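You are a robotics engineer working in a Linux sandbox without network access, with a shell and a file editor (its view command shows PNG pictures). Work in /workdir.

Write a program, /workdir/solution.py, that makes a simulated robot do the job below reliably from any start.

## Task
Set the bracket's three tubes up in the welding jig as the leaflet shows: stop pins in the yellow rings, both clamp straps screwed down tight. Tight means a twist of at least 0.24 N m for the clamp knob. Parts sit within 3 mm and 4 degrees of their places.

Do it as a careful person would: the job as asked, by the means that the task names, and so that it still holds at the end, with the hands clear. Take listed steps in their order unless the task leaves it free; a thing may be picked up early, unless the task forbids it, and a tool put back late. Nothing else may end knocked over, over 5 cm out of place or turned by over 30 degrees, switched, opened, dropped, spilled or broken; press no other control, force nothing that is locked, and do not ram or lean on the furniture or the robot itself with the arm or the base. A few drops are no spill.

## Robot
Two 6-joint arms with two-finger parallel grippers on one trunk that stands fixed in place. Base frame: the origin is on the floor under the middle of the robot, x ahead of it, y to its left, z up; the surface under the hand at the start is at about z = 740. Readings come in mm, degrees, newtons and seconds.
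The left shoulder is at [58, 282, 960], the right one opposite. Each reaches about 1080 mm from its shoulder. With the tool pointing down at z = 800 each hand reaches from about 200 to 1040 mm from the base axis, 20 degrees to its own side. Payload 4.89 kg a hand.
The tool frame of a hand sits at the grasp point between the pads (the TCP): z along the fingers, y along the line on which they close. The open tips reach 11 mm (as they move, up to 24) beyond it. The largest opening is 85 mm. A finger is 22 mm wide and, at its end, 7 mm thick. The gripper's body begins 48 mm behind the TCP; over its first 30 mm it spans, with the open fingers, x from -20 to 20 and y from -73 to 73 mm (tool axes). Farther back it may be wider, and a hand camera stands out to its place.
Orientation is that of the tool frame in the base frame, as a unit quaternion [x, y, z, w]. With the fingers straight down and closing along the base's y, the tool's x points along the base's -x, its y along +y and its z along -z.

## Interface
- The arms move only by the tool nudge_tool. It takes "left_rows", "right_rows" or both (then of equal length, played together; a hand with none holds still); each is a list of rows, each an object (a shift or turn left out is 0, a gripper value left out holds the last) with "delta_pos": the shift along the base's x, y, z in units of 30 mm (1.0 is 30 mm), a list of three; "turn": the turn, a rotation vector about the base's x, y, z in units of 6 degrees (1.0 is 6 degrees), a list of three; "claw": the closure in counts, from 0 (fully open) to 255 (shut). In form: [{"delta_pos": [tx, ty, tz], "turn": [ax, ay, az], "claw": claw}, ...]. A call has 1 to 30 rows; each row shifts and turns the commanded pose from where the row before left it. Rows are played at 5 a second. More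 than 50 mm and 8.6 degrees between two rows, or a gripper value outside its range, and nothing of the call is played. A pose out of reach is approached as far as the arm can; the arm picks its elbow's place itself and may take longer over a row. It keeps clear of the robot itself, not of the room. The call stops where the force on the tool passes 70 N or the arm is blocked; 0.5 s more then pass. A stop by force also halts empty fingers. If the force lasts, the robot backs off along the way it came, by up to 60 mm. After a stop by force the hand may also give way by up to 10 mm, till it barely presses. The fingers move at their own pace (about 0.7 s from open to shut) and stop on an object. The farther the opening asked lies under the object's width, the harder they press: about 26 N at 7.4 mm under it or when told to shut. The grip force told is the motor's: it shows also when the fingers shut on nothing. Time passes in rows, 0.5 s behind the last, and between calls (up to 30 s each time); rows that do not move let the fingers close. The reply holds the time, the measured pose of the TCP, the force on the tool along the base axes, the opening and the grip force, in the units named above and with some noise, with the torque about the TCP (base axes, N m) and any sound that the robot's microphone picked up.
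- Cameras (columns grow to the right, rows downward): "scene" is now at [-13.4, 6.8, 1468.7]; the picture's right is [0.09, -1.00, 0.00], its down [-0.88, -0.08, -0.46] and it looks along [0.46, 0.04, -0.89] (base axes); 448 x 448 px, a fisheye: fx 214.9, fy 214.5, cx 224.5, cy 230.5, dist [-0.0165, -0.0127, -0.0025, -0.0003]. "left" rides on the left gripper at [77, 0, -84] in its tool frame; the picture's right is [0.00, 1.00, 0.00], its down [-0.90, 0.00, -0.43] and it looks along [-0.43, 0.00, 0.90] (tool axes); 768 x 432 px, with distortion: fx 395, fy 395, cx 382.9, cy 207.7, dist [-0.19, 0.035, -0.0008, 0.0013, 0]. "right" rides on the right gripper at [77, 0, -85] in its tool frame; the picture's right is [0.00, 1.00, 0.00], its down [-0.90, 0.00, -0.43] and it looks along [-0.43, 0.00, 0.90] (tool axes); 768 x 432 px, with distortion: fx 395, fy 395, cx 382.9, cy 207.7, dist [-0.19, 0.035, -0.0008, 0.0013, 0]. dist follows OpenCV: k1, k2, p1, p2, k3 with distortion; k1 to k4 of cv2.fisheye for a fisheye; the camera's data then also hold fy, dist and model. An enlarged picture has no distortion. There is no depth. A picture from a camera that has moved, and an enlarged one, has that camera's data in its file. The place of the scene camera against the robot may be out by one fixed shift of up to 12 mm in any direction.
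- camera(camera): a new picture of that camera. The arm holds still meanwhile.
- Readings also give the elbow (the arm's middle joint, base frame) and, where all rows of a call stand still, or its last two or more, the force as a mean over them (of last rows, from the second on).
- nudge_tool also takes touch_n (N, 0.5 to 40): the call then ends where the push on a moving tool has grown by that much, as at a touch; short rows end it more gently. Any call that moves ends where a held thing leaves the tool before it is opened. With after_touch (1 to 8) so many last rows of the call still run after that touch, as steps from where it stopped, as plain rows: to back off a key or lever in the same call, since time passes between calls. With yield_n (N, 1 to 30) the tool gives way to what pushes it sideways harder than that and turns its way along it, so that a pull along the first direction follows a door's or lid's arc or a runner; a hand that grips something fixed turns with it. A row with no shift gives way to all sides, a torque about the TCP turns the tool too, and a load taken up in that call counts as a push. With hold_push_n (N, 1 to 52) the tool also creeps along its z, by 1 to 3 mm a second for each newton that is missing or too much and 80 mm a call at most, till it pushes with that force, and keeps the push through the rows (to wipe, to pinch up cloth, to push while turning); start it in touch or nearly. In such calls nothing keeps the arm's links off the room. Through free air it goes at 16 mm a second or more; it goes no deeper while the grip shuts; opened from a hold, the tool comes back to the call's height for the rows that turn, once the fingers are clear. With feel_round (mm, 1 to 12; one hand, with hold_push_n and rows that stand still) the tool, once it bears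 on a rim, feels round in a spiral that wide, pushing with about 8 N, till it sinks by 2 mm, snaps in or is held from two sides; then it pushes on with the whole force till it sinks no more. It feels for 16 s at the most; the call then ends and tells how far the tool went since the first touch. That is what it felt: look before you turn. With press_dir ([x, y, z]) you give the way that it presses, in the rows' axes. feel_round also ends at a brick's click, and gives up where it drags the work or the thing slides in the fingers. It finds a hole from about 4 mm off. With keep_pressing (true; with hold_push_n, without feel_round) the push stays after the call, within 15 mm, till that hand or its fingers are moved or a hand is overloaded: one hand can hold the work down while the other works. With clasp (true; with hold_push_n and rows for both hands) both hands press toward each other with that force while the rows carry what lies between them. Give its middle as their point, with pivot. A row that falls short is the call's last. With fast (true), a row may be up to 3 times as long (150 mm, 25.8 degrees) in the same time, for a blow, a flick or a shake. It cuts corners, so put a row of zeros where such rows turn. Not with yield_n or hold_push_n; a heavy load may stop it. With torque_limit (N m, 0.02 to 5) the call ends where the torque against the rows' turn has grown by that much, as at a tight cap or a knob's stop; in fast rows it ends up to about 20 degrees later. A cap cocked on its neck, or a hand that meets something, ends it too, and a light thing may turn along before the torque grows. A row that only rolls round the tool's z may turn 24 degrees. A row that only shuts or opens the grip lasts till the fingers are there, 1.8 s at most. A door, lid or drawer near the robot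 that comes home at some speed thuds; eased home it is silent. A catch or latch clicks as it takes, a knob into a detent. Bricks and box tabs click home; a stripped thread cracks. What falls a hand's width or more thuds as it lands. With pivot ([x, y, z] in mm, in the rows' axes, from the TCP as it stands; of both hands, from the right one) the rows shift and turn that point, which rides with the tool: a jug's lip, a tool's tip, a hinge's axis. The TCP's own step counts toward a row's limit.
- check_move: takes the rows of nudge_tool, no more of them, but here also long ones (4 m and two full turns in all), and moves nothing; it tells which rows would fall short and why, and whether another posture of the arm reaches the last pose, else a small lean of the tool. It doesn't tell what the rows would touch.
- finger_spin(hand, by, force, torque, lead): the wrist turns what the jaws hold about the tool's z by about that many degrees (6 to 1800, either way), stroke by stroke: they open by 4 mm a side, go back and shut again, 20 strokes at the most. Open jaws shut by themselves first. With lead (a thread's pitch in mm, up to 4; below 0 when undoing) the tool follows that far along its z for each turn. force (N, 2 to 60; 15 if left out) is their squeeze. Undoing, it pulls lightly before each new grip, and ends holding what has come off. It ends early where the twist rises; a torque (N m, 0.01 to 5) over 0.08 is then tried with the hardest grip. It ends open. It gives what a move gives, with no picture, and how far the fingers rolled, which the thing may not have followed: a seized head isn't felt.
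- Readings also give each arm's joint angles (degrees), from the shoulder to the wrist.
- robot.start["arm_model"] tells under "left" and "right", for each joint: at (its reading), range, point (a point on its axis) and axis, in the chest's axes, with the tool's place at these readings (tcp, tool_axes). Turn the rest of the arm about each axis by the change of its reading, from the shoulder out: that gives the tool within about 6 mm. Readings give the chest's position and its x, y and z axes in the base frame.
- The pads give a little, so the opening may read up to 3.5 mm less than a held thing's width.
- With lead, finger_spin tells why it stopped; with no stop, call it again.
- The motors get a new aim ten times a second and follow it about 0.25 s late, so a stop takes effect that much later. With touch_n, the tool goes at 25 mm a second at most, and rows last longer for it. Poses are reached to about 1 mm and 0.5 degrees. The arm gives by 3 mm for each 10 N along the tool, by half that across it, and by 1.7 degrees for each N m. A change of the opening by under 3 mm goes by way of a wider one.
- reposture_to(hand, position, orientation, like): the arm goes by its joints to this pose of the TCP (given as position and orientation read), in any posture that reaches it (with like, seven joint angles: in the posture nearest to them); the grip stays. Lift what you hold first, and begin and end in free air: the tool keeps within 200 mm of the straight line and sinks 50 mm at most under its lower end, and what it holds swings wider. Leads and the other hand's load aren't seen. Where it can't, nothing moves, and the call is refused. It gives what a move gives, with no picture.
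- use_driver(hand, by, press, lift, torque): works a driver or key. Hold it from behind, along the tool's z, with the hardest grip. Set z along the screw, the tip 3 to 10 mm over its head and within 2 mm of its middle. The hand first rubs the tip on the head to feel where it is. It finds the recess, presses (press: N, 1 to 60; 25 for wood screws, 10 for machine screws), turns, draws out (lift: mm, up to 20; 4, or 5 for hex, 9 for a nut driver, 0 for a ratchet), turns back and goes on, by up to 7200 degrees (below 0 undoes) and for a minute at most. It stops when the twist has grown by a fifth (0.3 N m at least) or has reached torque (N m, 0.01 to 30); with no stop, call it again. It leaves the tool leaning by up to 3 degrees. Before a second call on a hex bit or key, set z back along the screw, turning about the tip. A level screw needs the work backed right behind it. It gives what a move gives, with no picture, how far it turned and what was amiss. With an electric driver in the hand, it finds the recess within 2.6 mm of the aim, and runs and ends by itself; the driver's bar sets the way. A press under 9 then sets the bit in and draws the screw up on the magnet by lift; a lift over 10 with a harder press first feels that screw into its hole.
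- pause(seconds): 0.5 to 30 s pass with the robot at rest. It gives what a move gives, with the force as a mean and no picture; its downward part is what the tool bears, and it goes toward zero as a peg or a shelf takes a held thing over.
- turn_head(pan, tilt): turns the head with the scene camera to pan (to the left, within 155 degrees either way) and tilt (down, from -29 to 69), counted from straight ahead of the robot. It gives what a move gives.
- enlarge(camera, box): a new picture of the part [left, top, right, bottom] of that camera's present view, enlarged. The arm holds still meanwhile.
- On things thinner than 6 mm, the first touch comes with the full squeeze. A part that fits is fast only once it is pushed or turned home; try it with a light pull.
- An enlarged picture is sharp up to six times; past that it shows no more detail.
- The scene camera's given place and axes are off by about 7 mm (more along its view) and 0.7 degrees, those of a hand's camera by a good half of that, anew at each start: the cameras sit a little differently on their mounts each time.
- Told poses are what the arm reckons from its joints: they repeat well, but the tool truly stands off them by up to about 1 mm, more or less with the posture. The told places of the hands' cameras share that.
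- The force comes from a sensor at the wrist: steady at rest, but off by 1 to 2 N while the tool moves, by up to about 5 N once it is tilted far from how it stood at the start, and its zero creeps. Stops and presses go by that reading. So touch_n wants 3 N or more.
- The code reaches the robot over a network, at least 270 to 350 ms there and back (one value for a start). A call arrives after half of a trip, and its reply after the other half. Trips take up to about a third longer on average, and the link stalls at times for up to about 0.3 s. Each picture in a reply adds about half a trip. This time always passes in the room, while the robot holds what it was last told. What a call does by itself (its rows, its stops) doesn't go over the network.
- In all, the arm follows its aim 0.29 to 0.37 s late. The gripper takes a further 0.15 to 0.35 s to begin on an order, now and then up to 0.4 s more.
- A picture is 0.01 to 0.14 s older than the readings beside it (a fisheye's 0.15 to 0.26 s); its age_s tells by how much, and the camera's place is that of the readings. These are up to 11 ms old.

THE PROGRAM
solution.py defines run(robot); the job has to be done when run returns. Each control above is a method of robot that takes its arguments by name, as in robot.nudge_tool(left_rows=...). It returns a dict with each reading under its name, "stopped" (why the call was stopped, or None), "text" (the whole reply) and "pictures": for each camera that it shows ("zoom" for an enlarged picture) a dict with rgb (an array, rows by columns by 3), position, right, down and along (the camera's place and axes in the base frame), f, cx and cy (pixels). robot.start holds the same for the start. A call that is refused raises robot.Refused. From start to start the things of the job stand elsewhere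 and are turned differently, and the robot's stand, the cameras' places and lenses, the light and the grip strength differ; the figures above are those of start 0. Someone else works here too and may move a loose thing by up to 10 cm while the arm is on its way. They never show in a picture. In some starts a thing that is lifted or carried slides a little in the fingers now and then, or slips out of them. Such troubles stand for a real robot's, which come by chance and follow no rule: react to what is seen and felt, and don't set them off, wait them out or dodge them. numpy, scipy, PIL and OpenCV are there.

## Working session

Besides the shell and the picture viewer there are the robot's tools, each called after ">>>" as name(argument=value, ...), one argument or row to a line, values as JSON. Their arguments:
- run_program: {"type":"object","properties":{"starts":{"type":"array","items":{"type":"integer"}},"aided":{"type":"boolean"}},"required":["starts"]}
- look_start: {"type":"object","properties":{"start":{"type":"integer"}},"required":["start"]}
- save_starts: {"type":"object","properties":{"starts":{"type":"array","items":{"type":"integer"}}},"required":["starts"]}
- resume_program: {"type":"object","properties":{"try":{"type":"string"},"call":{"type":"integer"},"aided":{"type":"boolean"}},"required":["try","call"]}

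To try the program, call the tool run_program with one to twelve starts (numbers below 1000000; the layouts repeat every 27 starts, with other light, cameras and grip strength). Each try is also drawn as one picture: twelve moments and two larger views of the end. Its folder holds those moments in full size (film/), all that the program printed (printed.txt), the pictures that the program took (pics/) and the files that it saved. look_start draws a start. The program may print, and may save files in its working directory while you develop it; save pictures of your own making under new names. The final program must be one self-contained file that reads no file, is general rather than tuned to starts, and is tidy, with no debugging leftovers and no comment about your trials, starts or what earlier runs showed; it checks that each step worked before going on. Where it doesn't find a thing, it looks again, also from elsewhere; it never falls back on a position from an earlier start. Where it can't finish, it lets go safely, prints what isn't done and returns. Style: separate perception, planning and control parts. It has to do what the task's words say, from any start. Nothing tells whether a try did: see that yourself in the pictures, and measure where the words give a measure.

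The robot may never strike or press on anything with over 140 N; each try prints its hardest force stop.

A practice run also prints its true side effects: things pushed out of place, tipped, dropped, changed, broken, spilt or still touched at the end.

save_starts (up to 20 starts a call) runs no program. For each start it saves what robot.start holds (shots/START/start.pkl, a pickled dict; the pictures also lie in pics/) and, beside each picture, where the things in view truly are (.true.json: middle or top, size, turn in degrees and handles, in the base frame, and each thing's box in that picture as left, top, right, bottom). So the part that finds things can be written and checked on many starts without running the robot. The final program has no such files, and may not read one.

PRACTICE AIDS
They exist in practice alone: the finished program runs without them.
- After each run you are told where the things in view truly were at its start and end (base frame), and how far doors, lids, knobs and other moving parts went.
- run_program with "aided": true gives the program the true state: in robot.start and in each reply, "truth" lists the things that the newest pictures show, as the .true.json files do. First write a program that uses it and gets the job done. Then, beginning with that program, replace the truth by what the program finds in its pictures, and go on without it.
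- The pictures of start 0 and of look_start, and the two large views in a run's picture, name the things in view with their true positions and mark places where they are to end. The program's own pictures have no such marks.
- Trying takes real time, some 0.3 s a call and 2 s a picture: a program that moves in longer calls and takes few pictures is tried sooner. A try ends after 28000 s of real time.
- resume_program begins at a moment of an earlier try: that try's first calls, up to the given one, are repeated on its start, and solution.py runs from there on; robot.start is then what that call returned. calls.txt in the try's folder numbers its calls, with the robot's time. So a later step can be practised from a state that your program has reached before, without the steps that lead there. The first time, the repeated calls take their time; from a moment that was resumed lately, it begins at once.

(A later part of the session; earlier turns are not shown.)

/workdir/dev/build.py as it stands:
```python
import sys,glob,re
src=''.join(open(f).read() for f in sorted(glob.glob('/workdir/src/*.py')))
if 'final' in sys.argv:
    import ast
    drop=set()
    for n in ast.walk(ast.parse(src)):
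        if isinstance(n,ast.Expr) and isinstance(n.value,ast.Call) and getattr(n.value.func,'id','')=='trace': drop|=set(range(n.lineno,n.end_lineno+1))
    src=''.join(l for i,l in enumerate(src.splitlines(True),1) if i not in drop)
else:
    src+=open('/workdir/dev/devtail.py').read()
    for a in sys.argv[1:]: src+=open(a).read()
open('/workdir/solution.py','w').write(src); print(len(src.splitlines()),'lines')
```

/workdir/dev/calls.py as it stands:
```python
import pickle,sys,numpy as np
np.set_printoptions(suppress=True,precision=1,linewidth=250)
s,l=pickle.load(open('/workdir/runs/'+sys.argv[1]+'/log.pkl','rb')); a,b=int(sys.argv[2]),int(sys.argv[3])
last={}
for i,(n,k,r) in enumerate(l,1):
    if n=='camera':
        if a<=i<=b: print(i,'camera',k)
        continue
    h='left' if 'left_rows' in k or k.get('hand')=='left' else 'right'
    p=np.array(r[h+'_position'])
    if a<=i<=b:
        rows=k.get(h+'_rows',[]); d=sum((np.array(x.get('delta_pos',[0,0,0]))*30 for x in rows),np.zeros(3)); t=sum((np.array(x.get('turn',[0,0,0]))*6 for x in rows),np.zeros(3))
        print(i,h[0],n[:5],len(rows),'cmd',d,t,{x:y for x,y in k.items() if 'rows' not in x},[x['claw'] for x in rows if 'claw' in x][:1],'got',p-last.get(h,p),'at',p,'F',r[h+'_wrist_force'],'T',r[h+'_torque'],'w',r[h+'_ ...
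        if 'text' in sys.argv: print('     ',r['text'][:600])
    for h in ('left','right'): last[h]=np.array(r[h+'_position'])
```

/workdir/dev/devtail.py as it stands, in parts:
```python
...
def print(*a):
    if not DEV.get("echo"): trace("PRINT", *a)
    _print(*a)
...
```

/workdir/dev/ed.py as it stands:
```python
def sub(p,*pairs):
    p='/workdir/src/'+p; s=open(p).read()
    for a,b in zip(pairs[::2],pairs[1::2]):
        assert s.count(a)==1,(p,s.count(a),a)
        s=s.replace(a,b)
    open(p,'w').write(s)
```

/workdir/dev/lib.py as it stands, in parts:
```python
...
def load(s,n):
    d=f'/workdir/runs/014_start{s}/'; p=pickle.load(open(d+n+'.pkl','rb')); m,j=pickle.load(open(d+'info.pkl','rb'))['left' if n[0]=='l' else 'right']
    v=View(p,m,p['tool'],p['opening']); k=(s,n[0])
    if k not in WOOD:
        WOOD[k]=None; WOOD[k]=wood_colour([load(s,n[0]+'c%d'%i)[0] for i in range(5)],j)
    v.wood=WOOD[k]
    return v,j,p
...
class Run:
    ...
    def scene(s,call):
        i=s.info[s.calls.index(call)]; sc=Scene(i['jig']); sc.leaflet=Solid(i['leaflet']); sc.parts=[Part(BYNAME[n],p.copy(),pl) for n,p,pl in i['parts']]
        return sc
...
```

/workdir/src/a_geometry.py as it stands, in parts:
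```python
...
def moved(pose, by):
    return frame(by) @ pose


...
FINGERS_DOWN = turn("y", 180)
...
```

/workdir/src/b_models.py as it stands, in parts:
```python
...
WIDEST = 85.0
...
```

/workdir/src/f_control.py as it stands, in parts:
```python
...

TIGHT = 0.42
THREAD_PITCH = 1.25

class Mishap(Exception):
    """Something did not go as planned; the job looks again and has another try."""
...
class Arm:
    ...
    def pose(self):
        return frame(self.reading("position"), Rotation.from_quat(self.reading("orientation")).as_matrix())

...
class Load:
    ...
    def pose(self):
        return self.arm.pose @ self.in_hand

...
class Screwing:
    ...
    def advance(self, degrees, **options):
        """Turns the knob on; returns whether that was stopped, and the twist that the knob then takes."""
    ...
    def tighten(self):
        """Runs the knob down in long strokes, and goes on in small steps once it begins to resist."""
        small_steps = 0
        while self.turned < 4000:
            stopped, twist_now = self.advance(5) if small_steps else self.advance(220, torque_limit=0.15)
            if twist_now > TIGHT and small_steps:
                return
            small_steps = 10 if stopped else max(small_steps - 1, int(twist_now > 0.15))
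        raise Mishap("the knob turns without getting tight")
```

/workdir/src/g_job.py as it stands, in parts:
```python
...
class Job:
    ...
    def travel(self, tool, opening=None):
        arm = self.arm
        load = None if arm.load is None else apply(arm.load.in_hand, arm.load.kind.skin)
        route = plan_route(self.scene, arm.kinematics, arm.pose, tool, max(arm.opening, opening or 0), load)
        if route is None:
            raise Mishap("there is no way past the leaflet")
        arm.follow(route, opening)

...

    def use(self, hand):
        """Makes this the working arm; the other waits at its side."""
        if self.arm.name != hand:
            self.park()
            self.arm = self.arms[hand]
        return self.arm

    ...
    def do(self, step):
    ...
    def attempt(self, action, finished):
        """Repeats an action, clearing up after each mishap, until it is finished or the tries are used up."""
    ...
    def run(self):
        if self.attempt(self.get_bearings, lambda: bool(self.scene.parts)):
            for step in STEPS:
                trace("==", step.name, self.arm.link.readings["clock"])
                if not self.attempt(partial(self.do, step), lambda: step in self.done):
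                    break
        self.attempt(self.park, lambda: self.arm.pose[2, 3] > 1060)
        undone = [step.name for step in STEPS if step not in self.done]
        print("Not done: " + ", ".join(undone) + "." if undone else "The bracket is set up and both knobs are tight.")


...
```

```bash
cd /workdir; cp -r src bak/src_019; cat > /tmp/e.py <<'EOF'
exec(open('dev/ed.py').read())
sub('f_control.py','''TIGHT = 0.42
''','''TWIST_AIMED_AT, TWIST_ENOUGH = 0.42, 0.30
''','''        """Runs the knob down in long strokes, and goes on in small steps once it begins to resist."""
        small_steps = 0
        while self.turned < 4000:
            stopped, twist_now = self.advance(5) if small_steps else self.advance(220, torque_limit=0.15)
            if twist_now > TIGHT and small_steps:
                return
            small_steps = 10 if stopped else max(small_steps - 1, int(twist_now > 0.15))
        raise Mishap("the knob turns without getting tight")''','''        """Runs the knob down in long strokes, and goes on in small steps once it begins to resist.

        A weak grip skips over the knob's lobes short of the twist aimed at; a lesser one, felt repeatedly, will then do.
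        """
        small_steps, twists = 0, []
        while self.turned < 3200:
            stopped, twist_now = self.advance(5) if small_steps else self.advance(220, torque_limit=0.15)
            if small_steps:
                twists.append(twist_now)
                if twist_now > TWIST_AIMED_AT or sum(felt > TWIST_ENOUGH for felt in twists) >= 6:
                    return
            small_steps = 16 if stopped or twist_now > 0.15 else max(small_steps - 1, 0)
        raise Mishap("the knob turns without getting tight")''')
sub('g_job.py','''    def use(self, hand):''','''    def stand_back(self):
        side = np.sign(self.arm.kinematics.shoulder[1])
        self.travel(moved(FINGERS_DOWN, (self.scene.jig[0, 3] - 220, side * 60, 1150)), WIDEST)

    def use(self, hand):''','self.attempt(self.park, lambda: self.arm.pose[2, 3] > 1060)','self.attempt(self.stand_back, lambda: self.arm.pose[2, 3] > 1140)')
EOF
python /tmp/e.py; python dev/build.py
```

```text
1822 lines
```

>>> run_program(
  starts=[12,20,25,15,23,13],
  aided=true,
)

```text
start 12: the program ran to its end; ended at 1185 s after 436 calls; force stops 0; side effects: none; picture: runs/019_start12/film.png
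truly, at the start (base frame, mm): long leg tube middle [753.0, 330.0, 752.0], turned 4.0 degrees; short leg tube middle [764.0, 515.0, 752.0], turned -36.0 degrees; mitred brace middle [810.0, 383.0, 752.0], turned 2.0 degrees; stop pin middle [679.0, -269.0, 764.0], turned -142.0 degrees; stop pin middle [836.0, -94.0, 752.0], turned -176.0 degrees; stop pin middle [706.0, -348.0, 764.0], turned 139.0 degrees; clamp strap middle [758.0, -135.0, 758.0], turned 0.0 degrees; clamp strap middle [753.0, -196.0, 758.0], turned 5.0 degrees; clamp knob middle [793.0, -278.0, 752.0], turned -166.0 degrees; clamp knob middle [655.0, -88.0, 752.0], turned 48.0 degrees
truly, at the end (base frame, mm): long leg tube middle [888.0, 87.0, 768.0], turned -90.0 degrees; short leg tube middle [788.0, 200.0, 768.0], turned 0.0 degrees; mitred brace middle [831.0, 143.0, 768.0], turned -45.0 degrees; stop pin middle [913.0, 24.0, 766.0], turned -133.0 degrees; stop pin middle [813.0, 125.0, 766.0], turned 18.0 degrees; stop pin middle [763.0, 225.0, 766.0], turned 178.0 degrees; clamp strap middle [728.0, 161.0, 785.0], turned 90.0 degrees; clamp strap middle [850.0, -7.0, 785.0], turned 0.0 degrees; clamp knob middle [728.0, 162.0, 801.0], turned -179.0 degrees; clamp knob middle [851.0, -7.0, 801.0], turned 18.0 degrees
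The bracket is set up and both knobs are tight.

start 20: the program ran to its end; ended at 1173 s after 428 calls; force stops 0; side effects: none; picture: runs/019_start20/film.png
truly, at the start (base frame, mm): long leg tube middle [815.0, 467.0, 752.0], turned -167.0 degrees; short leg tube middle [839.0, 354.0, 752.0], turned -7.0 degrees; mitred brace middle [806.0, 217.0, 752.0], turned 13.0 degrees; stop pin middle [642.0, -69.0, 752.0], turned -89.0 degrees; stop pin middle [824.0, -359.0, 764.0], turned 62.0 degrees; stop pin middle [991.0, -134.0, 764.0], turned 122.0 degrees; clamp strap middle [759.0, -244.0, 758.0], turned -4.0 degrees; clamp strap middle [756.0, -290.0, 758.0], turned 2.0 degrees; clamp knob middle [1082.0, -347.0, 752.0], turned 113.0 degrees; clamp knob middle [641.0, -152.0, 752.0], turned -132.0 degrees
truly, at the end (base frame, mm): long leg tube middle [888.0, -13.0, 768.0], turned 90.0 degrees; short leg tube middle [787.0, 100.0, 768.0], turned 0.0 degrees; mitred brace middle [831.0, 43.0, 768.0], turned -45.0 degrees; stop pin middle [813.0, 25.0, 766.0], turned 126.0 degrees; stop pin middle [914.0, -76.0, 766.0], turned 79.0 degrees; stop pin middle [763.0, 125.0, 766.0], turned 150.0 degrees; clamp strap middle [849.0, -107.0, 785.0], turned 0.0 degrees; clamp strap middle [728.0, 62.0, 785.0], turned 90.0 degrees; clamp knob middle [728.0, 62.0, 801.0], turned 100.0 degrees; clamp knob middle [850.0, -107.0, 801.0], turned -154.0 degrees
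The bracket is set up and both knobs are tight.

start 25: the program ran to its end; ended at 1428 s after 515 calls; force stops 0; side effects: none; picture: runs/019_start25/film.png
truly, at the start (base frame, mm): long leg tube middle [876.0, 215.0, 752.0], turned 164.0 degrees; short leg tube middle [944.0, 396.0, 752.0], turned 176.0 degrees; mitred brace middle [770.0, 323.0, 752.0], turned -179.0 degrees; stop pin middle [741.0, -369.0, 764.0], turned -59.0 degrees; stop pin middle [929.0, -421.0, 764.0], turned 147.0 degrees; stop pin middle [901.0, -222.0, 764.0], turned -167.0 degrees; clamp strap middle [766.0, -201.0, 751.0], turned 21.0 degrees; clamp strap middle [804.0, -309.0, 758.0], turned 0.0 degrees; clamp knob middle [863.0, -376.0, 752.0], turned -113.0 degrees; clamp knob middle [796.0, -475.0, 752.0], turned 68.0 degrees
truly, at the end (base frame, mm): long leg tube middle [938.0, -13.0, 768.0], turned 90.0 degrees; short leg tube middle [838.0, 100.0, 768.0], turned 180.0 degrees; mitred brace middle [881.0, 43.0, 768.0], turned -45.0 degrees; stop pin middle [813.0, 125.0, 766.0], turned -16.0 degrees; stop pin middle [964.0, -75.0, 766.0], turned 169.0 degrees; stop pin middle [863.0, 25.0, 766.0], turned 88.0 degrees; clamp strap middle [779.0, 62.0, 785.0], turned 90.0 degrees; clamp strap middle [900.0, -107.0, 785.0], turned 0.0 degrees; clamp knob middle [778.0, 62.0, 801.0], turned -90.0 degrees; clamp knob middle [900.0, -107.0, 801.0], turned 66.0 degrees
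Trouble: the stop pin slipped out of the fingers.
Trouble: the clamp knob stuck 4 mm over its seat.
The bracket is set up and both knobs are tight.

start 15: the program ran to its end; ended at 1279 s after 490 calls; force stops 2, the hardest at 70 N; side effects: none; picture: runs/019_start15/film.png
truly, at the start (base frame, mm): long leg tube middle [872.0, 281.0, 752.0], turned 7.0 degrees; short leg tube middle [782.0, 479.0, 752.0], turned 12.0 degrees; mitred brace middle [771.0, 360.0, 752.0], turned -13.0 degrees; stop pin middle [806.0, -133.0, 764.0], turned 176.0 degrees; stop pin middle [879.0, -342.0, 764.0], turned 154.0 degrees; stop pin middle [901.0, -173.0, 764.0], turned 73.0 degrees; clamp strap middle [803.0, -177.0, 758.0], turned 4.0 degrees; clamp strap middle [741.0, -252.0, 753.0], turned -26.0 degrees; clamp knob middle [1048.0, -316.0, 752.0], turned -124.0 degrees; clamp knob middle [821.0, -394.0, 752.0], turned 99.0 degrees
truly, at the end (base frame, mm): long leg tube middle [938.0, 37.0, 768.0], turned 90.0 degrees; short leg tube middle [838.0, 150.0, 768.0], turned 0.0 degrees; mitred brace middle [881.0, 93.0, 768.0], turned -45.0 degrees; stop pin middle [863.0, 74.0, 766.0], turned 73.0 degrees; stop pin middle [964.0, -25.0, 766.0], turned -169.0 degrees; stop pin middle [813.0, 175.0, 766.0], turned 101.0 degrees; clamp strap middle [900.0, -57.0, 785.0], turned 0.0 degrees; clamp strap middle [777.0, 113.0, 785.0], turned -90.0 degrees; clamp knob middle [778.0, 112.0, 801.0], turned -125.0 degrees; clamp knob middle [900.0, -57.0, 801.0], turned 93.0 degrees
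Trouble: the left arm did not get where it should (stopped in row 1 (left hand): the force on the tool passed its limit at 70 N (the readings are from after the stop); the commanded pose is now the measured one).
The bracket is set up and both knobs are tight.

start 23: the program ran to its end; ended at 1309 s after 483 calls; force stops 0; side effects: none; picture: runs/019_start23/film.png
truly, at the start (base frame, mm): long leg tube middle [932.0, 204.0, 752.0], turned -7.0 degrees; short leg tube middle [951.0, 345.0, 752.0], turned -24.0 degrees; mitred brace middle [789.0, 325.0, 752.0], turned -72.0 degrees; stop pin middle [897.0, -398.0, 764.0], turned 65.0 degrees; stop pin middle [776.0, -510.0, 764.0], turned 15.0 degrees; stop pin middle [1040.0, -115.0, 764.0], turned 77.0 degrees; clamp strap middle [750.0, -284.0, 754.0], turned 12.0 degrees; clamp strap middle [807.0, -348.0, 758.0], turned -8.0 degrees; clamp knob middle [980.0, -488.0, 752.0], turned 166.0 degrees; clamp knob middle [904.0, -327.0, 752.0], turned 178.0 degrees
truly, at the end (base frame, mm): long leg tube middle [938.0, -63.0, 768.0], turned -90.0 degrees; short leg tube middle [838.0, 50.0, 768.0], turned -1.0 degrees; mitred brace middle [881.0, -6.0, 768.0], turned -45.0 degrees; stop pin middle [812.0, 76.0, 766.0], turned 101.0 degrees; stop pin middle [963.0, -125.0, 766.0], turned 52.0 degrees; stop pin middle [863.0, -25.0, 766.0], turned 125.0 degrees; clamp strap middle [779.0, 13.0, 785.0], turned 90.0 degrees; clamp strap middle [901.0, -156.0, 785.0], turned 0.0 degrees; clamp knob middle [778.0, 13.0, 801.0], turned 156.0 degrees; clamp knob middle [901.0, -157.0, 801.0], turned 162.0 degrees
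Trouble: the long tube slipped out of the fingers.
Trouble: the long tube has been moved.
Trouble: the long tube is no longer where it was.
Trouble: the brace slipped out of the fingers.
The bracket is set up and both knobs are tight.

start 13: the program ran to its end; ended at 1304 s after 492 calls; force stops 0; side effects: none; picture: runs/019_start13/film.png
truly, at the start (base frame, mm): long leg tube middle [822.0, 262.0, 752.0], turned 173.0 degrees; short leg tube middle [896.0, 486.0, 752.0], turned 152.0 degrees; mitred brace middle [819.0, 388.0, 752.0], turned -5.0 degrees; stop pin middle [859.0, -335.0, 764.0], turned 45.0 degrees; stop pin middle [888.0, -263.0, 764.0], turned -83.0 degrees; stop pin middle [1094.0, -167.0, 764.0], turned -17.0 degrees; clamp strap middle [809.0, -170.0, 758.0], turned -4.0 degrees; clamp strap middle [808.0, -262.0, 758.0], turned 1.0 degrees; clamp knob middle [768.0, -408.0, 752.0], turned -100.0 degrees; clamp knob middle [905.0, -163.0, 752.0], turned 46.0 degrees
truly, at the end (base frame, mm): long leg tube middle [938.0, 37.0, 768.0], turned 90.0 degrees; short leg tube middle [838.0, 150.0, 768.0], turned 180.0 degrees; mitred brace middle [881.0, 93.0, 768.0], turned -45.0 degrees; stop pin middle [813.0, 175.0, 766.0], turned 85.0 degrees; stop pin middle [964.0, -26.0, 766.0], turned -55.0 degrees; stop pin middle [863.0, 75.0, 766.0], turned -5.0 degrees; clamp strap middle [778.0, 112.0, 785.0], turned 90.0 degrees; clamp strap middle [899.0, -58.0, 785.0], turned 0.0 degrees; clamp knob middle [778.0, 112.0, 801.0], turned -112.0 degrees; clamp knob middle [900.0, -57.0, 801.0], turned 18.0 degrees
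Trouble: the short tube has been moved.
Trouble: the short tube is no longer where it was.
Trouble: the stop pin slipped out of the fingers.
The bracket is set up and both knobs are tight.
```

```bash
cd /workdir; python dev/sum.py 019
```

```text
===== 019_start12
[88] in hand True 1.0 [ 0.1 -0.5  0. ] [-0.1  0.  -0. ] jig [-0.1  0.6  0.3] TRUE-this [-1.6  0.2  0.1] yaw 0 tilt 0
[115] in hand True 0.86 [ 0.2 -0.   0.1] [-0.3  0.1 -0.7] jig [-0.9  0.3  0.1] TRUE-this [ 0.4  1.6 -0.4] yaw 1 tilt 0
[197] pick stop pin [ 836.9 -102.4  752.5] 0 right True 16.2 tilt 40 corr [-0.2  2.1 -0.2] 0.97 TRUE-this [-0.3 -0.6  0.2] yaw 0 tilt 90
[205] in hand True 1.0 [ 1.2  0.4 -1.8] [ 3.3 -3.2 -0. ] jig [0.1 0.7 0.1] TRUE-this [-2.1 -0.1  2.5] yaw 0 tilt 0
[212] STOP stopped in row 3 (right hand): it sank and bears again, or is held from two sides
[212] placed [ 0.6  1.5 -2.1] [-0.1  0.2  2.2]
[233] in hand True 1.0 [-0.2 -0.4 -0.3] [0.  0.4 0.1] jig [0.7 0.6 0.2] TRUE-this [-1.3  1.3 -0.4] yaw 0 tilt 0
[282] in hand True 0.9 [ 0.1 -0.4 -0. ] [-0.  0.  1.] jig [0.9 0.6 0.3] TRUE-this [-2.1  0.6  0.5] yaw 0 tilt 1
   screw 2175:-0.23 0.25 0.34 0.26 0.26 0.19 0.13 0.40 0.47 Fmax 7
[365] in hand True 0.93 [ 0.4 -0.6 -0.1] [ 0.1  0.  -1.2] jig [0.3 0.3 0.7] TRUE-this [-1.9 -0.1 -0.1] yaw 0 tilt 0
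   screw 2174:-0.15 0.08 0.18 0.23 0.30 0.37 0.41 0.49 Fmax 8
[436] PRINT The bracket is set up and both knobs are tight.
===== 019_start13
[129] pick short tube [896.1 486.2 752.4] 0 left True 2.0 tilt 0 corr [0. 0. 0.] 0.0 TRUE-this [ 58.9 -60.2   0.1] yaw 1 tilt 0
[129] PRINT Trouble: the short tube has been moved.
[133] PRINT Trouble: the short tube is no longer where it was.
[208] STOP stopped in row 3 (right hand): the held thing left the tool
[208] PRINT Trouble: the stop pin slipped out of the fingers.
[229] in hand True 0.99 [ 0.1  0.8 -1.3] [ 2.5 -2.7 -0. ] jig [0. 0. 0.] TRUE-this [ 0.1 -0.7  1.5] yaw 0 tilt 0
[259] STOP stopped in row 3 (right hand): it sank and bears again, or is held from two sides
[259] placed [-0.9 -2.  -0.5] [ 1.  -0.9  0.8]
[267] sits clamp strap True 0.99 [-1.3 -1.8 -0.1] [-0.2 -0.2  0.2] TRUE-this [-1.1 -1.5  0. ] yaw -0 tilt 0
   screw 2165:-0.15 0.19 0.19 0.25 0.27 0.18 0.09 0.30 0.37 0.47 Fmax 10
[424] in hand True 0.92 [ 0.1 -0.   0. ] [-0.  -0.1 -6.6] jig [0.2 0.1 0.4] TRUE-this [-0.2 -0.   0. ] yaw 0 tilt 0
   screw 2182:-0.17 0.23 0.16 0.29 0.32 0.45 Fmax 5
[492] PRINT The bracket is set up and both knobs are tight.
===== 019_start15
[59] in hand True 1.0 [-0.9 -0.4 -2.4] [ 1.1 -1.7 -0. ] jig [-0.9 -0.7  0.9] TRUE-this [ 1.1  1.2 -1.6] yaw 0 tilt 1
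[110] in hand True 0.82 [-0.4  0.5 -4.3] [ 1.1 -0.1 -0.6] jig [ 0.7  0.1 -0.1] TRUE-this [ 0.2 -1.4  1.3] yaw 1 tilt 1
[116] STOP stopped in row 1 (left hand): the force on the tool passed its limit at 70 N (the readings are from after the stop)
[116] PRINT Trouble: the left arm did not get where it should (stopped in row 1 (left hand): the force on the tool passed its limit at 70 N (the readings are from after the stop); the commanded pose is now the 
[141] STOP stopped in row 4 (left hand): the force on the tool passed its limit at 70 N (the readings are from after the stop)
[176] placed [-0.7  0.2  2.1] [ 0.5 -0.3 -1.5]
[207] placed [-1.5  1.4  1.1] [ 1.1 -4.   2.1]
[254] in hand True 0.96 [ 0.2 -0.3  0.4] [ 0.1 -0.1  0.5] jig [-0.8 -0.1  1.3] TRUE-this [ 0.1  0.6 -0.8] yaw 0 tilt 0
[273] pick clamp strap [ 739.5 -252.1  753.5] 9 right True 1.5 tilt 2 corr [0.2 0.1 0.2] 1.0 TRUE-this [ 1.3  0.  -0.7] yaw -0 tilt 10
[306] in hand True 0.9 [0.3 0.1 0.3] [0.  0.1 0. ] jig [-0.9 -0.2  1.4] TRUE-this [ 0.3  0.2 -0.9] yaw 0 tilt 0
   screw 2167:-0.11 0.19 0.23 0.28 0.47 Fmax 14
[420] in hand True 0.92 [0.3 0.1 0.3] [0.1 0.  4.3] jig [0.  0.1 0.4] TRUE-this [-0.3 -0.3 -0.9] yaw 0 tilt 0
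   screw 2165:-0.11 0.13 0.18 0.23 0.24 0.29 0.40 0.49 Fmax 4
[490] PRINT The bracket is set up and both knobs are tight.
===== 019_start20
[192] pick stop pin [634.5 -68.9 752. ] 0 left True 12.0 tilt 50 corr [ 2.1 -0.1 -0.1] 0.75 TRUE-this [-1.6 -0.2  0.1] yaw 0 tilt 90
   screw 2187:-0.24 0.34 0.35 0.47 Fmax 11
[360] in hand True 0.91 [0.1 0.3 0.3] [0.1 0.  2.3] jig [-0.1  0.3  0.4] TRUE-this [-0.7 -1.1  0.4] yaw 0 tilt 0
   screw 2168:-0.15 0.16 0.23 0.30 0.28 0.38 0.43 Fmax 5
[428] PRINT The bracket is set up and both knobs are tight.
===== 019_start23
[106] STOP stopped in row 8 (left hand): the held thing left the tool
[106] PRINT Trouble: the long tube slipped out of the fingers.
[122] close False 0.0 [24.  89.3  0.  89.3] [0. 0. 0.]
[122] PRINT Trouble: the long tube has been moved.
[128] PRINT Trouble: the long tube is no longer where it was.
[142] in hand True 0.73 [ 0.1 -0.  -0.5] [-0.2  0.   0.1] jig [0.1 0.2 0.2] TRUE-this [-0.4  0.2  0.9] yaw 0 tilt 10
[203] STOP stopped in row 7 (left hand): the held thing left the tool
[203] PRINT Trouble: the brace slipped out of the fingers.
[300] pick clamp strap [ 749.  -284.1  754. ] 13 right True 1.3 tilt 6 corr [ 0.1 -0.3 -0.2] 1.0 TRUE-this [0.9 0.4 0.2] yaw 0 tilt 11
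   screw 2168:-0.11 0.18 0.22 0.28 0.31 0.23 0.12 0.38 0.49 Fmax 10
   screw 2176:-0.17 0.22 0.23 0.32 0.37 0.48 Fmax 9
[483] PRINT The bracket is set up and both knobs are tight.
===== 019_start25
[80] STOP stopped in row 8 (right hand): the held thing left the tool
[80] PRINT Trouble: the stop pin slipped out of the fingers.
[219] pick stop pin [ 864.3 -197.6  752.5] 0 right False 19.0 tilt 15 corr [ 0.2 -0.2 -0. ] 1.0 TRUE-this [-0.4  0.5  0. ] yaw 0 tilt 90
[242] in hand True 0.98 [0.3 0.6 0.3] [-0.2  0.3 -0. ] jig [0.4 0.6 0.3] TRUE-this [-0.6  1.5  0.1] yaw 0 tilt 2
[248] STOP stopped in row 3 (right hand): it sank and bears again, or is held from two sides
[288] pick clamp strap [ 766.1 -201.4  751.7] 41 right False 16.2 tilt 0 corr [ 0.3 -0.4 -0.4] 1.0 TRUE-this [-0.4  0.9 -0.3] yaw 0 tilt 39
   screw 2188:-0.24 0.27 0.42 Fmax 14
[414] in hand True 0.84 [0.3 0.1 0.1] [-0.1  0.2  1.2] jig [ 0.2 -0.1 -0.3] TRUE-this [-1.7 -0.1 -0.2] yaw 0 tilt 1
[420] STOP stopped in row 3 (right hand): it sank and bears again, or is held from two sides
[420] PRINT Trouble: the clamp knob stuck 4 mm over its seat.
   screw 2172:-0.16 0.15 0.20 0.22 0.24 0.20 0.09 0.25 0.28 0.41 0.53 Fmax 8
[515] PRINT The bracket is set up and both knobs are tight.
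```

```bash
cd /workdir; grep -n "^\[1[0-4][0-9]\]" runs/019_start15/trace.txt | cut -c1-230; python dev/calls.py 019_start15 100 150 | cut -c1-260
```

```text
19:[103] pick long tube [871.9 280.8 753.2] 0 left True 7.8 tilt 30 corr [-0.2 -0.3 -0.3] 1.0 TRUE-this [ 0.2  0.5 -0.4] yaw -0 tilt 0
20:[106] close True 0.97 [16.  84.8  0.  72.6] [ 0.8 -0.  -0.8]
21:[110] in hand True 0.82 [-0.4  0.5 -4.3] [ 1.1 -0.1 -0.6] jig [ 0.7  0.1 -0.1] TRUE-this [ 0.2 -1.4  1.3] yaw 1 tilt 1
22:[116] STOP stopped in row 1 (left hand): the force on the tool passed its limit at 70 N (the readings are from after the stop); the commanded pose is now the measured one
23:[116] PRINT Trouble: the left arm did not get where it should (stopped in row 1 (left hand): the force on the tool passed its limit at 70 N (the readings are from after the stop); the commanded pose is now the measured one).
24:[128] pick long tube [692.   16.4 753.2] 0 left True 8.1 tilt 30 corr [ 0.5 -0.   0.4] 0.98 TRUE-this [-0.5 -0.4 -1.2] yaw 0 tilt 0
25:[131] close True 1.0 [  0.  125.4   0.  125.5] [ 0.1 -0.   0. ]
26:[136] in hand True 0.91 [-0.1  0.   0. ] [ 0.1 -0.  -0.4] jig [ 1.1  0.4 -0.4] TRUE-this [-0.6  0.8 -1.6] yaw 0 tilt 0
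27:[141] STOP stopped in row 4 (left hand): the force on the tool passed its limit at 70 N (the readings are from after the stop); the commanded pose is now the measured one
28:[145] placed [-0.3  0.4  1.6] [ 0.2 -2.9 -1.2]
100 l nudge 23 cmd [ 4.1  0.5 -0.6] [ 29.4   5.6 135.2] {} [0] got [ 4.3 -0.4  0.3] at [891.9 283.1 880.7] F [1.1, -0.5, -0.7] T [0.07, 0.14, 0.01] w 85.2 j6 78.4 
101 camera {'camera': 'left'}
102 l nudge 17 cmd [-67.9  -9.1 -48.8] [ 10.3 -31.6 -68.3] {} [138] got [-67.8  -8.3 -48.6] at [824.1 274.8 832.1] F [0.0, -0.6, -2.1] T [0.08, -0.2, 0.05] w 38.9 j6 8.2 
103 camera {'camera': 'left'}
104 l nudge 2 cmd [ 0.1 -0.2 -1.7] [ 0.1 -0.1 -0. ] {} [] got [-0.2 -0.1 -2. ] at [823.9 274.7 830.1] F [0.1, -0.2, -2.3] T [0.03, -0.22, 0.02] w 38.9 j6 7.6 
105 l nudge 18 cmd [ 34.7   4.3 -60.6] [0. 0. 0.] {'touch_n': 4.0} [] got [ 35.3   3.2 -61.6] at [859.2 277.9 768.5] F [0.9, 0.0, -2.1] T [0.01, -0.11, 0.02] w 38.9 j6 7.3 
106 camera {'camera': 'left'}
107 l nudge 1 cmd [0. 0. 0.] [0. 0. 0.] {} [255] got [0.  0.  0.4] at [859.2 277.9 768.9] F [-0.1, -0.2, -1.7] T [0.03, -0.43, 0.12] w 25.2 j6 7.4 
108 l nudge 4 cmd [ 0.3 -1.  15.2] [ 0.1  0.3 -0.4] {'touch_n': 15.0} [] got [ 0.2 -0.6 15. ] at [859.4 277.3 783.9] F [0.1, -0.5, -5.4] T [0.06, -0.15, 0.02] w 25.2 j6 7.4 
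109 l nudge 26 cmd [  72.  -240.5   78.4] [ -6.8   7.1 -96.7] {} [] got [  71.9 -240.7   78.6] at [931.3  36.6 862.5] F [0.1, 0.5, -3.1] T [-0.01, 0.0, 0.0] w 24.8 j6 -81.1 
110 camera {'camera': 'left'}
111 l nudge 2 cmd [1.  0.8 4.8] [-1.3  0.2  0.8] {} [] got [1.  0.5 4.3] at [932.3  37.1 866.8] F [0.4, 1.0, -3.6] T [-0.09, 0.04, -0.04] w 24.8 j6 -80.8 
112 l nudge 2 cmd [ -0.    0.3 -37.6] [ 0.2 -0.1  0.3] {} [] got [  0.3   0.6 -37.3] at [932.6  37.7 829.5] F [0.5, 0.6, -3.4] T [-0.03, 0.06, -0.03] w 24.8 j6 -80.2 
113 l nudge 13 cmd [  0.   0. -48.] [0. 0. 0.] {'touch_n': 6.0} [] got [  0.1  -0.4 -42.1] at [932.7  37.3 787.4] F [0.6, 1.0, -3.8] T [-0.17, 0.05, -0.04] w 24.8 j6 -80.1 row 13 (left hand): the force on the tool changed
114 l nudge 2 cmd [0.2 0.1 0.5] [-0.4  0.3 -0.2] {} [] got [-0.2  0.5  0.3] at [932.5  37.8 787.7] F [0.3, 0.9, -3.1] T [0.03, 0.0, -0.02] w 24.8 j6 -80.2 
115 l nudge 5 cmd [19.4  0.4 -0.2] [0.1 0.1 0.3] {'touch_n': 7.0} [] got [ 4.9 -2.2 -0.5] at [937.4  35.6 787.2] F [5.5, -3.3, -3.4] T [0.16, 0.3, -0.17] w 24.8 j6 -80.3 row 4 (left hand): the force on the tool changed 
116 l nudge 2 cmd [-1.  -0.1  0.1] [ 0.4 -0.6 -0.1] {} [] got [-2.   1.5 -0.8] at [935.4  37.1 786.4] F [0.0, 0.9, -4.3] T [-0.13, -0.01, 0.01] w 25.2 j6 -80.3 row 1 (left hand): the force on the tool passed i
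117 l nudge 8 cmd [ 0.  0. 30.] [0. 0. 0.] {'touch_n': 15.0} [] got [ 0.  -0.4 30.2] at [935.4  36.7 816.6] F [0.4, 1.0, -3.4] T [-0.08, 0.02, -0.03] w 25.2 j6 -80.4 
118 l nudge 11 cmd [-242.9   -5.1   50.9] [ 0.1 -1.1 -0. ] {} [] got [-242.9   -4.5   51. ] at [692.5  32.2 867.6] F [0.9, 1.0, -4.2] T [-0.14, 0.1, -0.04] w 25.2 j6 -76.7 
119 l nudge 28 cmd [   0.    0. -109.] [0. 0. 0.] {'touch_n': 5.0} [] got [  0.   -0.2 -99.1] at [692.5  32.  768.5] F [0.7, 0.4, -2.1] T [0.17, 0.14, -0.03] w 24.8 j6 -76.7 row 28 (left hand): the force on the tool changed
120 l nudge 1 cmd [0. 0. 0.] [0. 0. 0.] {} [153] got [0.1 0.  0.1] at [692.6  32.  768.6] F [0.7, 1.2, -0.4] T [-0.17, 0.09, -0.04] w 34.4 j6 -76.7 
121 l nudge 7 cmd [ 0.1 12.9 21.5] [0. 0. 0.] {'touch_n': 10.0} [] got [ 0.  12.8 21.5] at [692.6  44.8 790.1] F [0.5, 0.7, -0.5] T [-0.11, 0.05, -0.04] w 34.4 j6 -77.9 
122 l nudge 2 cmd [-0.  15.4 25.8] [0.  0.  0.1] {} [] got [ 0.4 14.7 25.4] at [693.   59.5 815.5] F [0.5, 0.7, -0.4] T [-0.12, 0.05, -0.04] w 34.4 j6 -79.4 
123 l nudge 20 cmd [ -2.4 -54.3  64.9] [ 28.7 -10.8 -75.1] {} [0] got [ -2.7 -53.7  64.8] at [690.3   5.8 880.3] F [0.7, 0.3, -0.2] T [-0.04, 0.08, 0.0] w 85.2 j6 -142.4 
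124 camera {'camera': 'left'}
125 l nudge 25 cmd [ 3.9 -0.  -0. ] [ -0.2 -24.3 150.3] {} [0] got [ 4.3 -0.1 -0.5] at [694.6   5.7 879.8] F [0.5, 0.2, -0.6] T [-0.03, 0.02, 0.01] w 85.2 j6 10.8 
126 camera {'camera': 'left'}
127 l nudge 17 cmd [ -2.3 -37.5 -49.9] [ 29.2  28.7 -70.6] {} [138] got [ -2.4 -37.7 -50.6] at [692.2 -32.  829.2] F [0.9, -0.8, -0.9] T [0.15, 0.08, 0.08] w 39.1 j6 -53.0 
128 camera {'camera': 'left'}
129 l nudge 2 cmd [0.1 0.5 1.9] [-0.3  0.   0.1] {} [] got [0.1 0.5 1.9] at [692.3 -31.5 831.1] F [0.7, -0.7, -0.8] T [0.15, 0.04, 0.05] w 39.1 j6 -53.3 
130 l nudge 18 cmd [  0.1  35.  -60.6] [0. 0. 0.] {'touch_n': 4.0} [] got [ -0.4  34.5 -60.8] at [691.9   3.  770.3] F [1.4, -0.6, -0.4] T [0.1, 0.14, 0.12] w 39.1 j6 -55.4 
131 camera {'camera': 'left'}
132 l nudge 1 cmd [0. 0. 0.] [0. 0. 0.] {} [255] got [ 0.1 -0.2 -0.9] at [692.    2.8 769.4] F [1.6, -0.3, -0.2] T [0.1, 0.06, 0.11] w 24.8 j6 -55.4 
133 l nudge 4 cmd [-0.4 -0.7 14.9] [-0.2 -0.2 -0.1] {'touch_n': 15.0} [] got [-0.2 -0.5 15.3] at [691.8   2.3 784.7] F [0.9, -1.2, -4.4] T [0.19, 0.09, 0.07] w 24.8 j6 -55.4 
134 l nudge 30 cmd [174.7  12.7 130.5] [-34.4 -13.  137.4] {} [] got [175.   12.7 130.5] at [866.8  15.  915.2] F [0.3, 1.0, -3.3] T [-0.12, 0.03, 0.01] w 24.8 j6 63.0 
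135 l nudge 11 cmd [ 64.5  22.7 -52.9] [-12.   11.8  38.3] {} [] got [ 63.9  22.8 -53.4] at [930.7  37.8 861.8] F [0.6, 0.9, -4.3] T [-0.13, 0.07, -0.04] w 24.8 j6 99.5 
136 camera {'camera': 'left'}
137 l nudge 2 cmd [1.6 0.7 1.1] [-0.2 -0.   0.2] {} [] got [1.8 0.8 1.2] at [932.5  38.6 863. ] F [0.0, 0.7, -3.8] T [-0.08, -0.01, -0.01] w 24.8 j6 99.4 
138 l nudge 2 cmd [ -0.2  -0.1 -38.5] [ 0.2 -0.1  0.3] {} [] got [ -0.3  -0.4 -38.5] at [932.2  38.2 824.5] F [0.1, 0.8, -3.8] T [-0.1, 0.02, -0.01] w 24.8 j6 100.0 
139 l nudge 13 cmd [  0.   0. -48.] [0. 0. 0.] {'touch_n': 6.0} [] got [  0.6  -0.1 -38.5] at [932.8  38.1 786. ] F [0.8, 1.2, -2.8] T [-0.16, 0.1, -0.04] w 24.8 j6 100.0 row 13 (left hand): the force on the tool changed
140 l nudge 2 cmd [ 0.  -0.   0.6] [ 0.2 -0.1 -0.2] {} [] got [0.  0.3 0.4] at [932.8  38.4 786.4] F [1.0, 0.5, -1.9] T [-0.12, 0.05, 0.01] w 24.8 j6 99.5 
141 l nudge 5 cmd [19.4  0.3 -0.2] [ 0.1  0.  -0.2] {'touch_n': 7.0} [] got [ 4.2  0.2 -0.6] at [937.   38.6 785.8] F [0.1, 1.8, -2.7] T [-0.44, -0.06, 0.07] w 24.8 j6 99.7 row 4 (left hand): the force on the tool passed i
142 l nudge 2 cmd [-1.   0.1 -0.1] [-0.4 -0.8 -0.1] {} [] got [-1.4 -0.4  0.3] at [935.6  38.2 786.1] F [0.9, 0.8, -1.2] T [0.18, 0.03, -0.06] w 24.8 j6 99.5 
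143 l nudge 7 cmd [-0.3 25.7  0.4] [ 0.2 -0.1 -0.1] {'touch_n': 7.0} [] got [-0.2 12.4  0.1] at [935.4  50.6 786.2] F [0.4, -0.3, -2.4] T [0.05, 0.08, -0.01] w 24.8 j6 98.7 row 6 (left hand): the force on the tool changed 
144 l nudge 2 cmd [4. 4. 0.] [0. 0. 0.] {'touch_n': 10.0} [] got [2.7 0.3 0.4] at [938.1  50.9 786.6] F [-3.7, -8.8, -2.3] T [0.03, 0.04, 0.23] w 24.8 j6 98.9 
145 l nudge 2 cmd [-1.3 -3.7 -1.6] [-0.2  0.2  0.2] {'touch_n': 4.0} [] got [-0.1  0.  -0.5] at [938.   50.9 786.1] F [0.2, -2.9, -1.2] T [0.18, 0.0, -0.01] w 24.8 j6 98.6 
146 l nudge 1 cmd [0. 0. 0.] [0. 0. 0.] {} [153] got [ 0.3  0.3 -1.6] at [938.3  51.2 784.5] F [1.1, 1.0, -0.3] T [-0.14, 0.15, -0.07] w 34.4 j6 98.6 
147 l nudge 7 cmd [ 0.3 12.8 21.6] [ 0.   0.1 -0.3] {'touch_n': 10.0} [] got [-0.1 12.8 22.1] at [938.2  64.  806.6] F [0.6, 0.4, -0.2] T [-0.06, 0.08, -0.05] w 34.4 j6 97.7 
148 l nudge 2 cmd [-0.1 15.3 26.4] [0. 0. 0.] {} [] got [-0.1 15.  26. ] at [938.1  79.  832.6] F [0.3, 0.2, -0.2] T [-0.02, 0.05, -0.04] w 34.4 j6 96.6 
149 l nudge 19 cmd [-21.4 -29.1  62.5] [ 35.2 -38.6 -67.8] {} [0] got [-21.1 -29.3  62. ] at [917.   49.7 894.6] F [-0.2, 0.1, -1.8] T [-0.03, -0.11, -0.02] w 84.8 j6 28.8 
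150 camera {'camera': 'left'}
```

```bash
cd /workdir; python - <<'EOF'
import pickle,numpy as np
for run,rng,name in (('019_start15',range(104,146),'long leg tube'),):
    s,l=pickle.load(open('runs/'+run+'/log.pkl','rb'))
    for i in rng:
        n,k,r=l[i-1]
        t=[t for t in r.get('truth') or [] if t['name']==name]
        print(i,n,r.get('left_position'),r.get('left_gripper_width'),[(x['centre'],x['yaw'],x['tilt'],x['foot_top_z']) for x in t])
EOF
```

```text
104 nudge_tool [823.9, 274.7, 830.1] 38.9 [([872.0, 281.0, 752.0], 7.0, 0, [740.0, 765.0])]
105 nudge_tool [859.2, 277.9, 768.5] 38.9 [([872.0, 281.0, 752.0], 7.0, 0, [740.0, 765.0])]
106 camera None None [([872.0, 281.0, 752.0], 7.0, 0, [740.0, 765.0])]
107 nudge_tool [859.2, 277.9, 768.9] 25.2 [([872.0, 280.0, 753.0], 7.0, 0, [740.0, 765.0])]
108 nudge_tool [859.4, 277.3, 783.9] 25.2 [([873.0, 279.0, 767.0], 7.0, 0, [754.0, 780.0])]
109 nudge_tool [931.3, 36.6, 862.5] 24.8 [([931.0, 23.0, 843.0], -91.0, 1, [830.0, 857.0])]
110 camera None None [([931.0, 23.0, 843.0], -90.0, 1, [830.0, 857.0])]
111 nudge_tool [932.3, 37.1, 866.8] 24.8 [([932.0, 23.0, 848.0], -90.0, 1, [834.0, 863.0])]
112 nudge_tool [932.6, 37.7, 829.5] 24.8 [([932.0, 24.0, 811.0], -90.0, 1, [797.0, 825.0])]
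113 nudge_tool [932.7, 37.3, 787.4] 24.8 [([933.0, 23.0, 769.0], -90.0, 0, [756.0, 781.0])]
114 nudge_tool [932.5, 37.8, 787.7] 24.8 [([932.0, 24.0, 769.0], -90.0, 0, [756.0, 782.0])]
115 nudge_tool [937.4, 35.6, 787.2] 24.8 [([937.0, 21.0, 771.0], -90.0, 1, [758.0, 783.0])]
116 nudge_tool [935.4, 37.1, 786.4] 25.2 [([935.0, 21.0, 770.0], -90.0, 1, [757.0, 784.0])]
117 nudge_tool [935.4, 36.7, 816.6] 25.2 [([935.0, 21.0, 801.0], -90.0, 1, [787.0, 814.0])]
118 nudge_tool [692.5, 32.2, 867.6] 25.2 [([692.0, 16.0, 852.0], -90.0, 1, [838.0, 866.0])]
119 nudge_tool [692.5, 32.0, 768.5] 24.8 [([692.0, 16.0, 753.0], -90.0, 0, [740.0, 765.0])]
120 nudge_tool [692.6, 32.0, 768.6] 34.4 [([692.0, 16.0, 752.0], -90.0, 0, [740.0, 765.0])]
121 nudge_tool [692.6, 44.8, 790.1] 34.4 [([692.0, 16.0, 752.0], -90.0, 0, [740.0, 765.0])]
122 nudge_tool [693.0, 59.5, 815.5] 34.4 [([692.0, 16.0, 752.0], -90.0, 0, [740.0, 765.0])]
123 nudge_tool [690.3, 5.8, 880.3] 85.2 [([692.0, 16.0, 752.0], -90.0, 0, [740.0, 765.0])]
124 camera None None [([692.0, 16.0, 752.0], -90.0, 0, [740.0, 765.0])]
125 nudge_tool [694.6, 5.7, 879.8] 85.2 [([692.0, 16.0, 752.0], -90.0, 0, [740.0, 765.0])]
126 camera None None [([692.0, 16.0, 752.0], -90.0, 0, [740.0, 765.0])]
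127 nudge_tool [692.2, -32.0, 829.2] 39.1 [([692.0, 16.0, 752.0], -90.0, 0, [740.0, 765.0])]
128 camera None None [([692.0, 16.0, 752.0], -90.0, 0, [740.0, 765.0])]
129 nudge_tool [692.3, -31.5, 831.1] 39.1 [([692.0, 16.0, 752.0], -90.0, 0, [740.0, 765.0])]
130 nudge_tool [691.9, 3.0, 770.3] 39.1 [([692.0, 16.0, 752.0], -90.0, 0, [740.0, 765.0])]
131 camera None None [([692.0, 16.0, 752.0], -90.0, 0, [740.0, 765.0])]
132 nudge_tool [692.0, 2.8, 769.4] 24.8 [([692.0, 16.0, 752.0], -90.0, 0, [740.0, 765.0])]
133 nudge_tool [691.8, 2.3, 784.7] 24.8 [([692.0, 16.0, 768.0], -90.0, 0, [755.0, 780.0])]
134 nudge_tool [866.8, 15.0, 915.2] 24.8 [([863.0, 7.0, 895.0], 52.0, 17, [849.0, 941.0])]
135 nudge_tool [930.7, 37.8, 861.8] 24.8 [([931.0, 25.0, 844.0], 90.0, 0, [831.0, 858.0])]
136 camera None None [([930.0, 25.0, 845.0], 90.0, 0, [831.0, 858.0])]
137 nudge_tool [932.5, 38.6, 863.0] 24.8 [([932.0, 25.0, 846.0], 90.0, 0, [833.0, 859.0])]
138 nudge_tool [932.2, 38.2, 824.5] 24.8 [([932.0, 25.0, 807.0], 91.0, 0, [795.0, 820.0])]
139 nudge_tool [932.8, 38.1, 786.0] 24.8 [([933.0, 25.0, 769.0], 91.0, 0, [756.0, 781.0])]
140 nudge_tool [932.8, 38.4, 786.4] 24.8 [([932.0, 25.0, 769.0], 90.0, 0, [756.0, 782.0])]
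141 nudge_tool [937.0, 38.6, 785.8] 24.8 [([936.0, 25.0, 769.0], 90.0, 1, [756.0, 781.0])]
142 nudge_tool [935.6, 38.2, 786.1] 24.8 [([935.0, 25.0, 769.0], 90.0, 0, [756.0, 782.0])]
143 nudge_tool [935.4, 50.6, 786.2] 24.8 [([935.0, 37.0, 769.0], 90.0, 0, [756.0, 782.0])]
144 nudge_tool [938.1, 50.9, 786.6] 24.8 [([938.0, 37.0, 769.0], 90.0, 0, [756.0, 782.0])]
145 nudge_tool [938.0, 50.9, 786.1] 24.8 [([938.0, 37.0, 769.0], 90.0, 0, [756.0, 781.0])]
```

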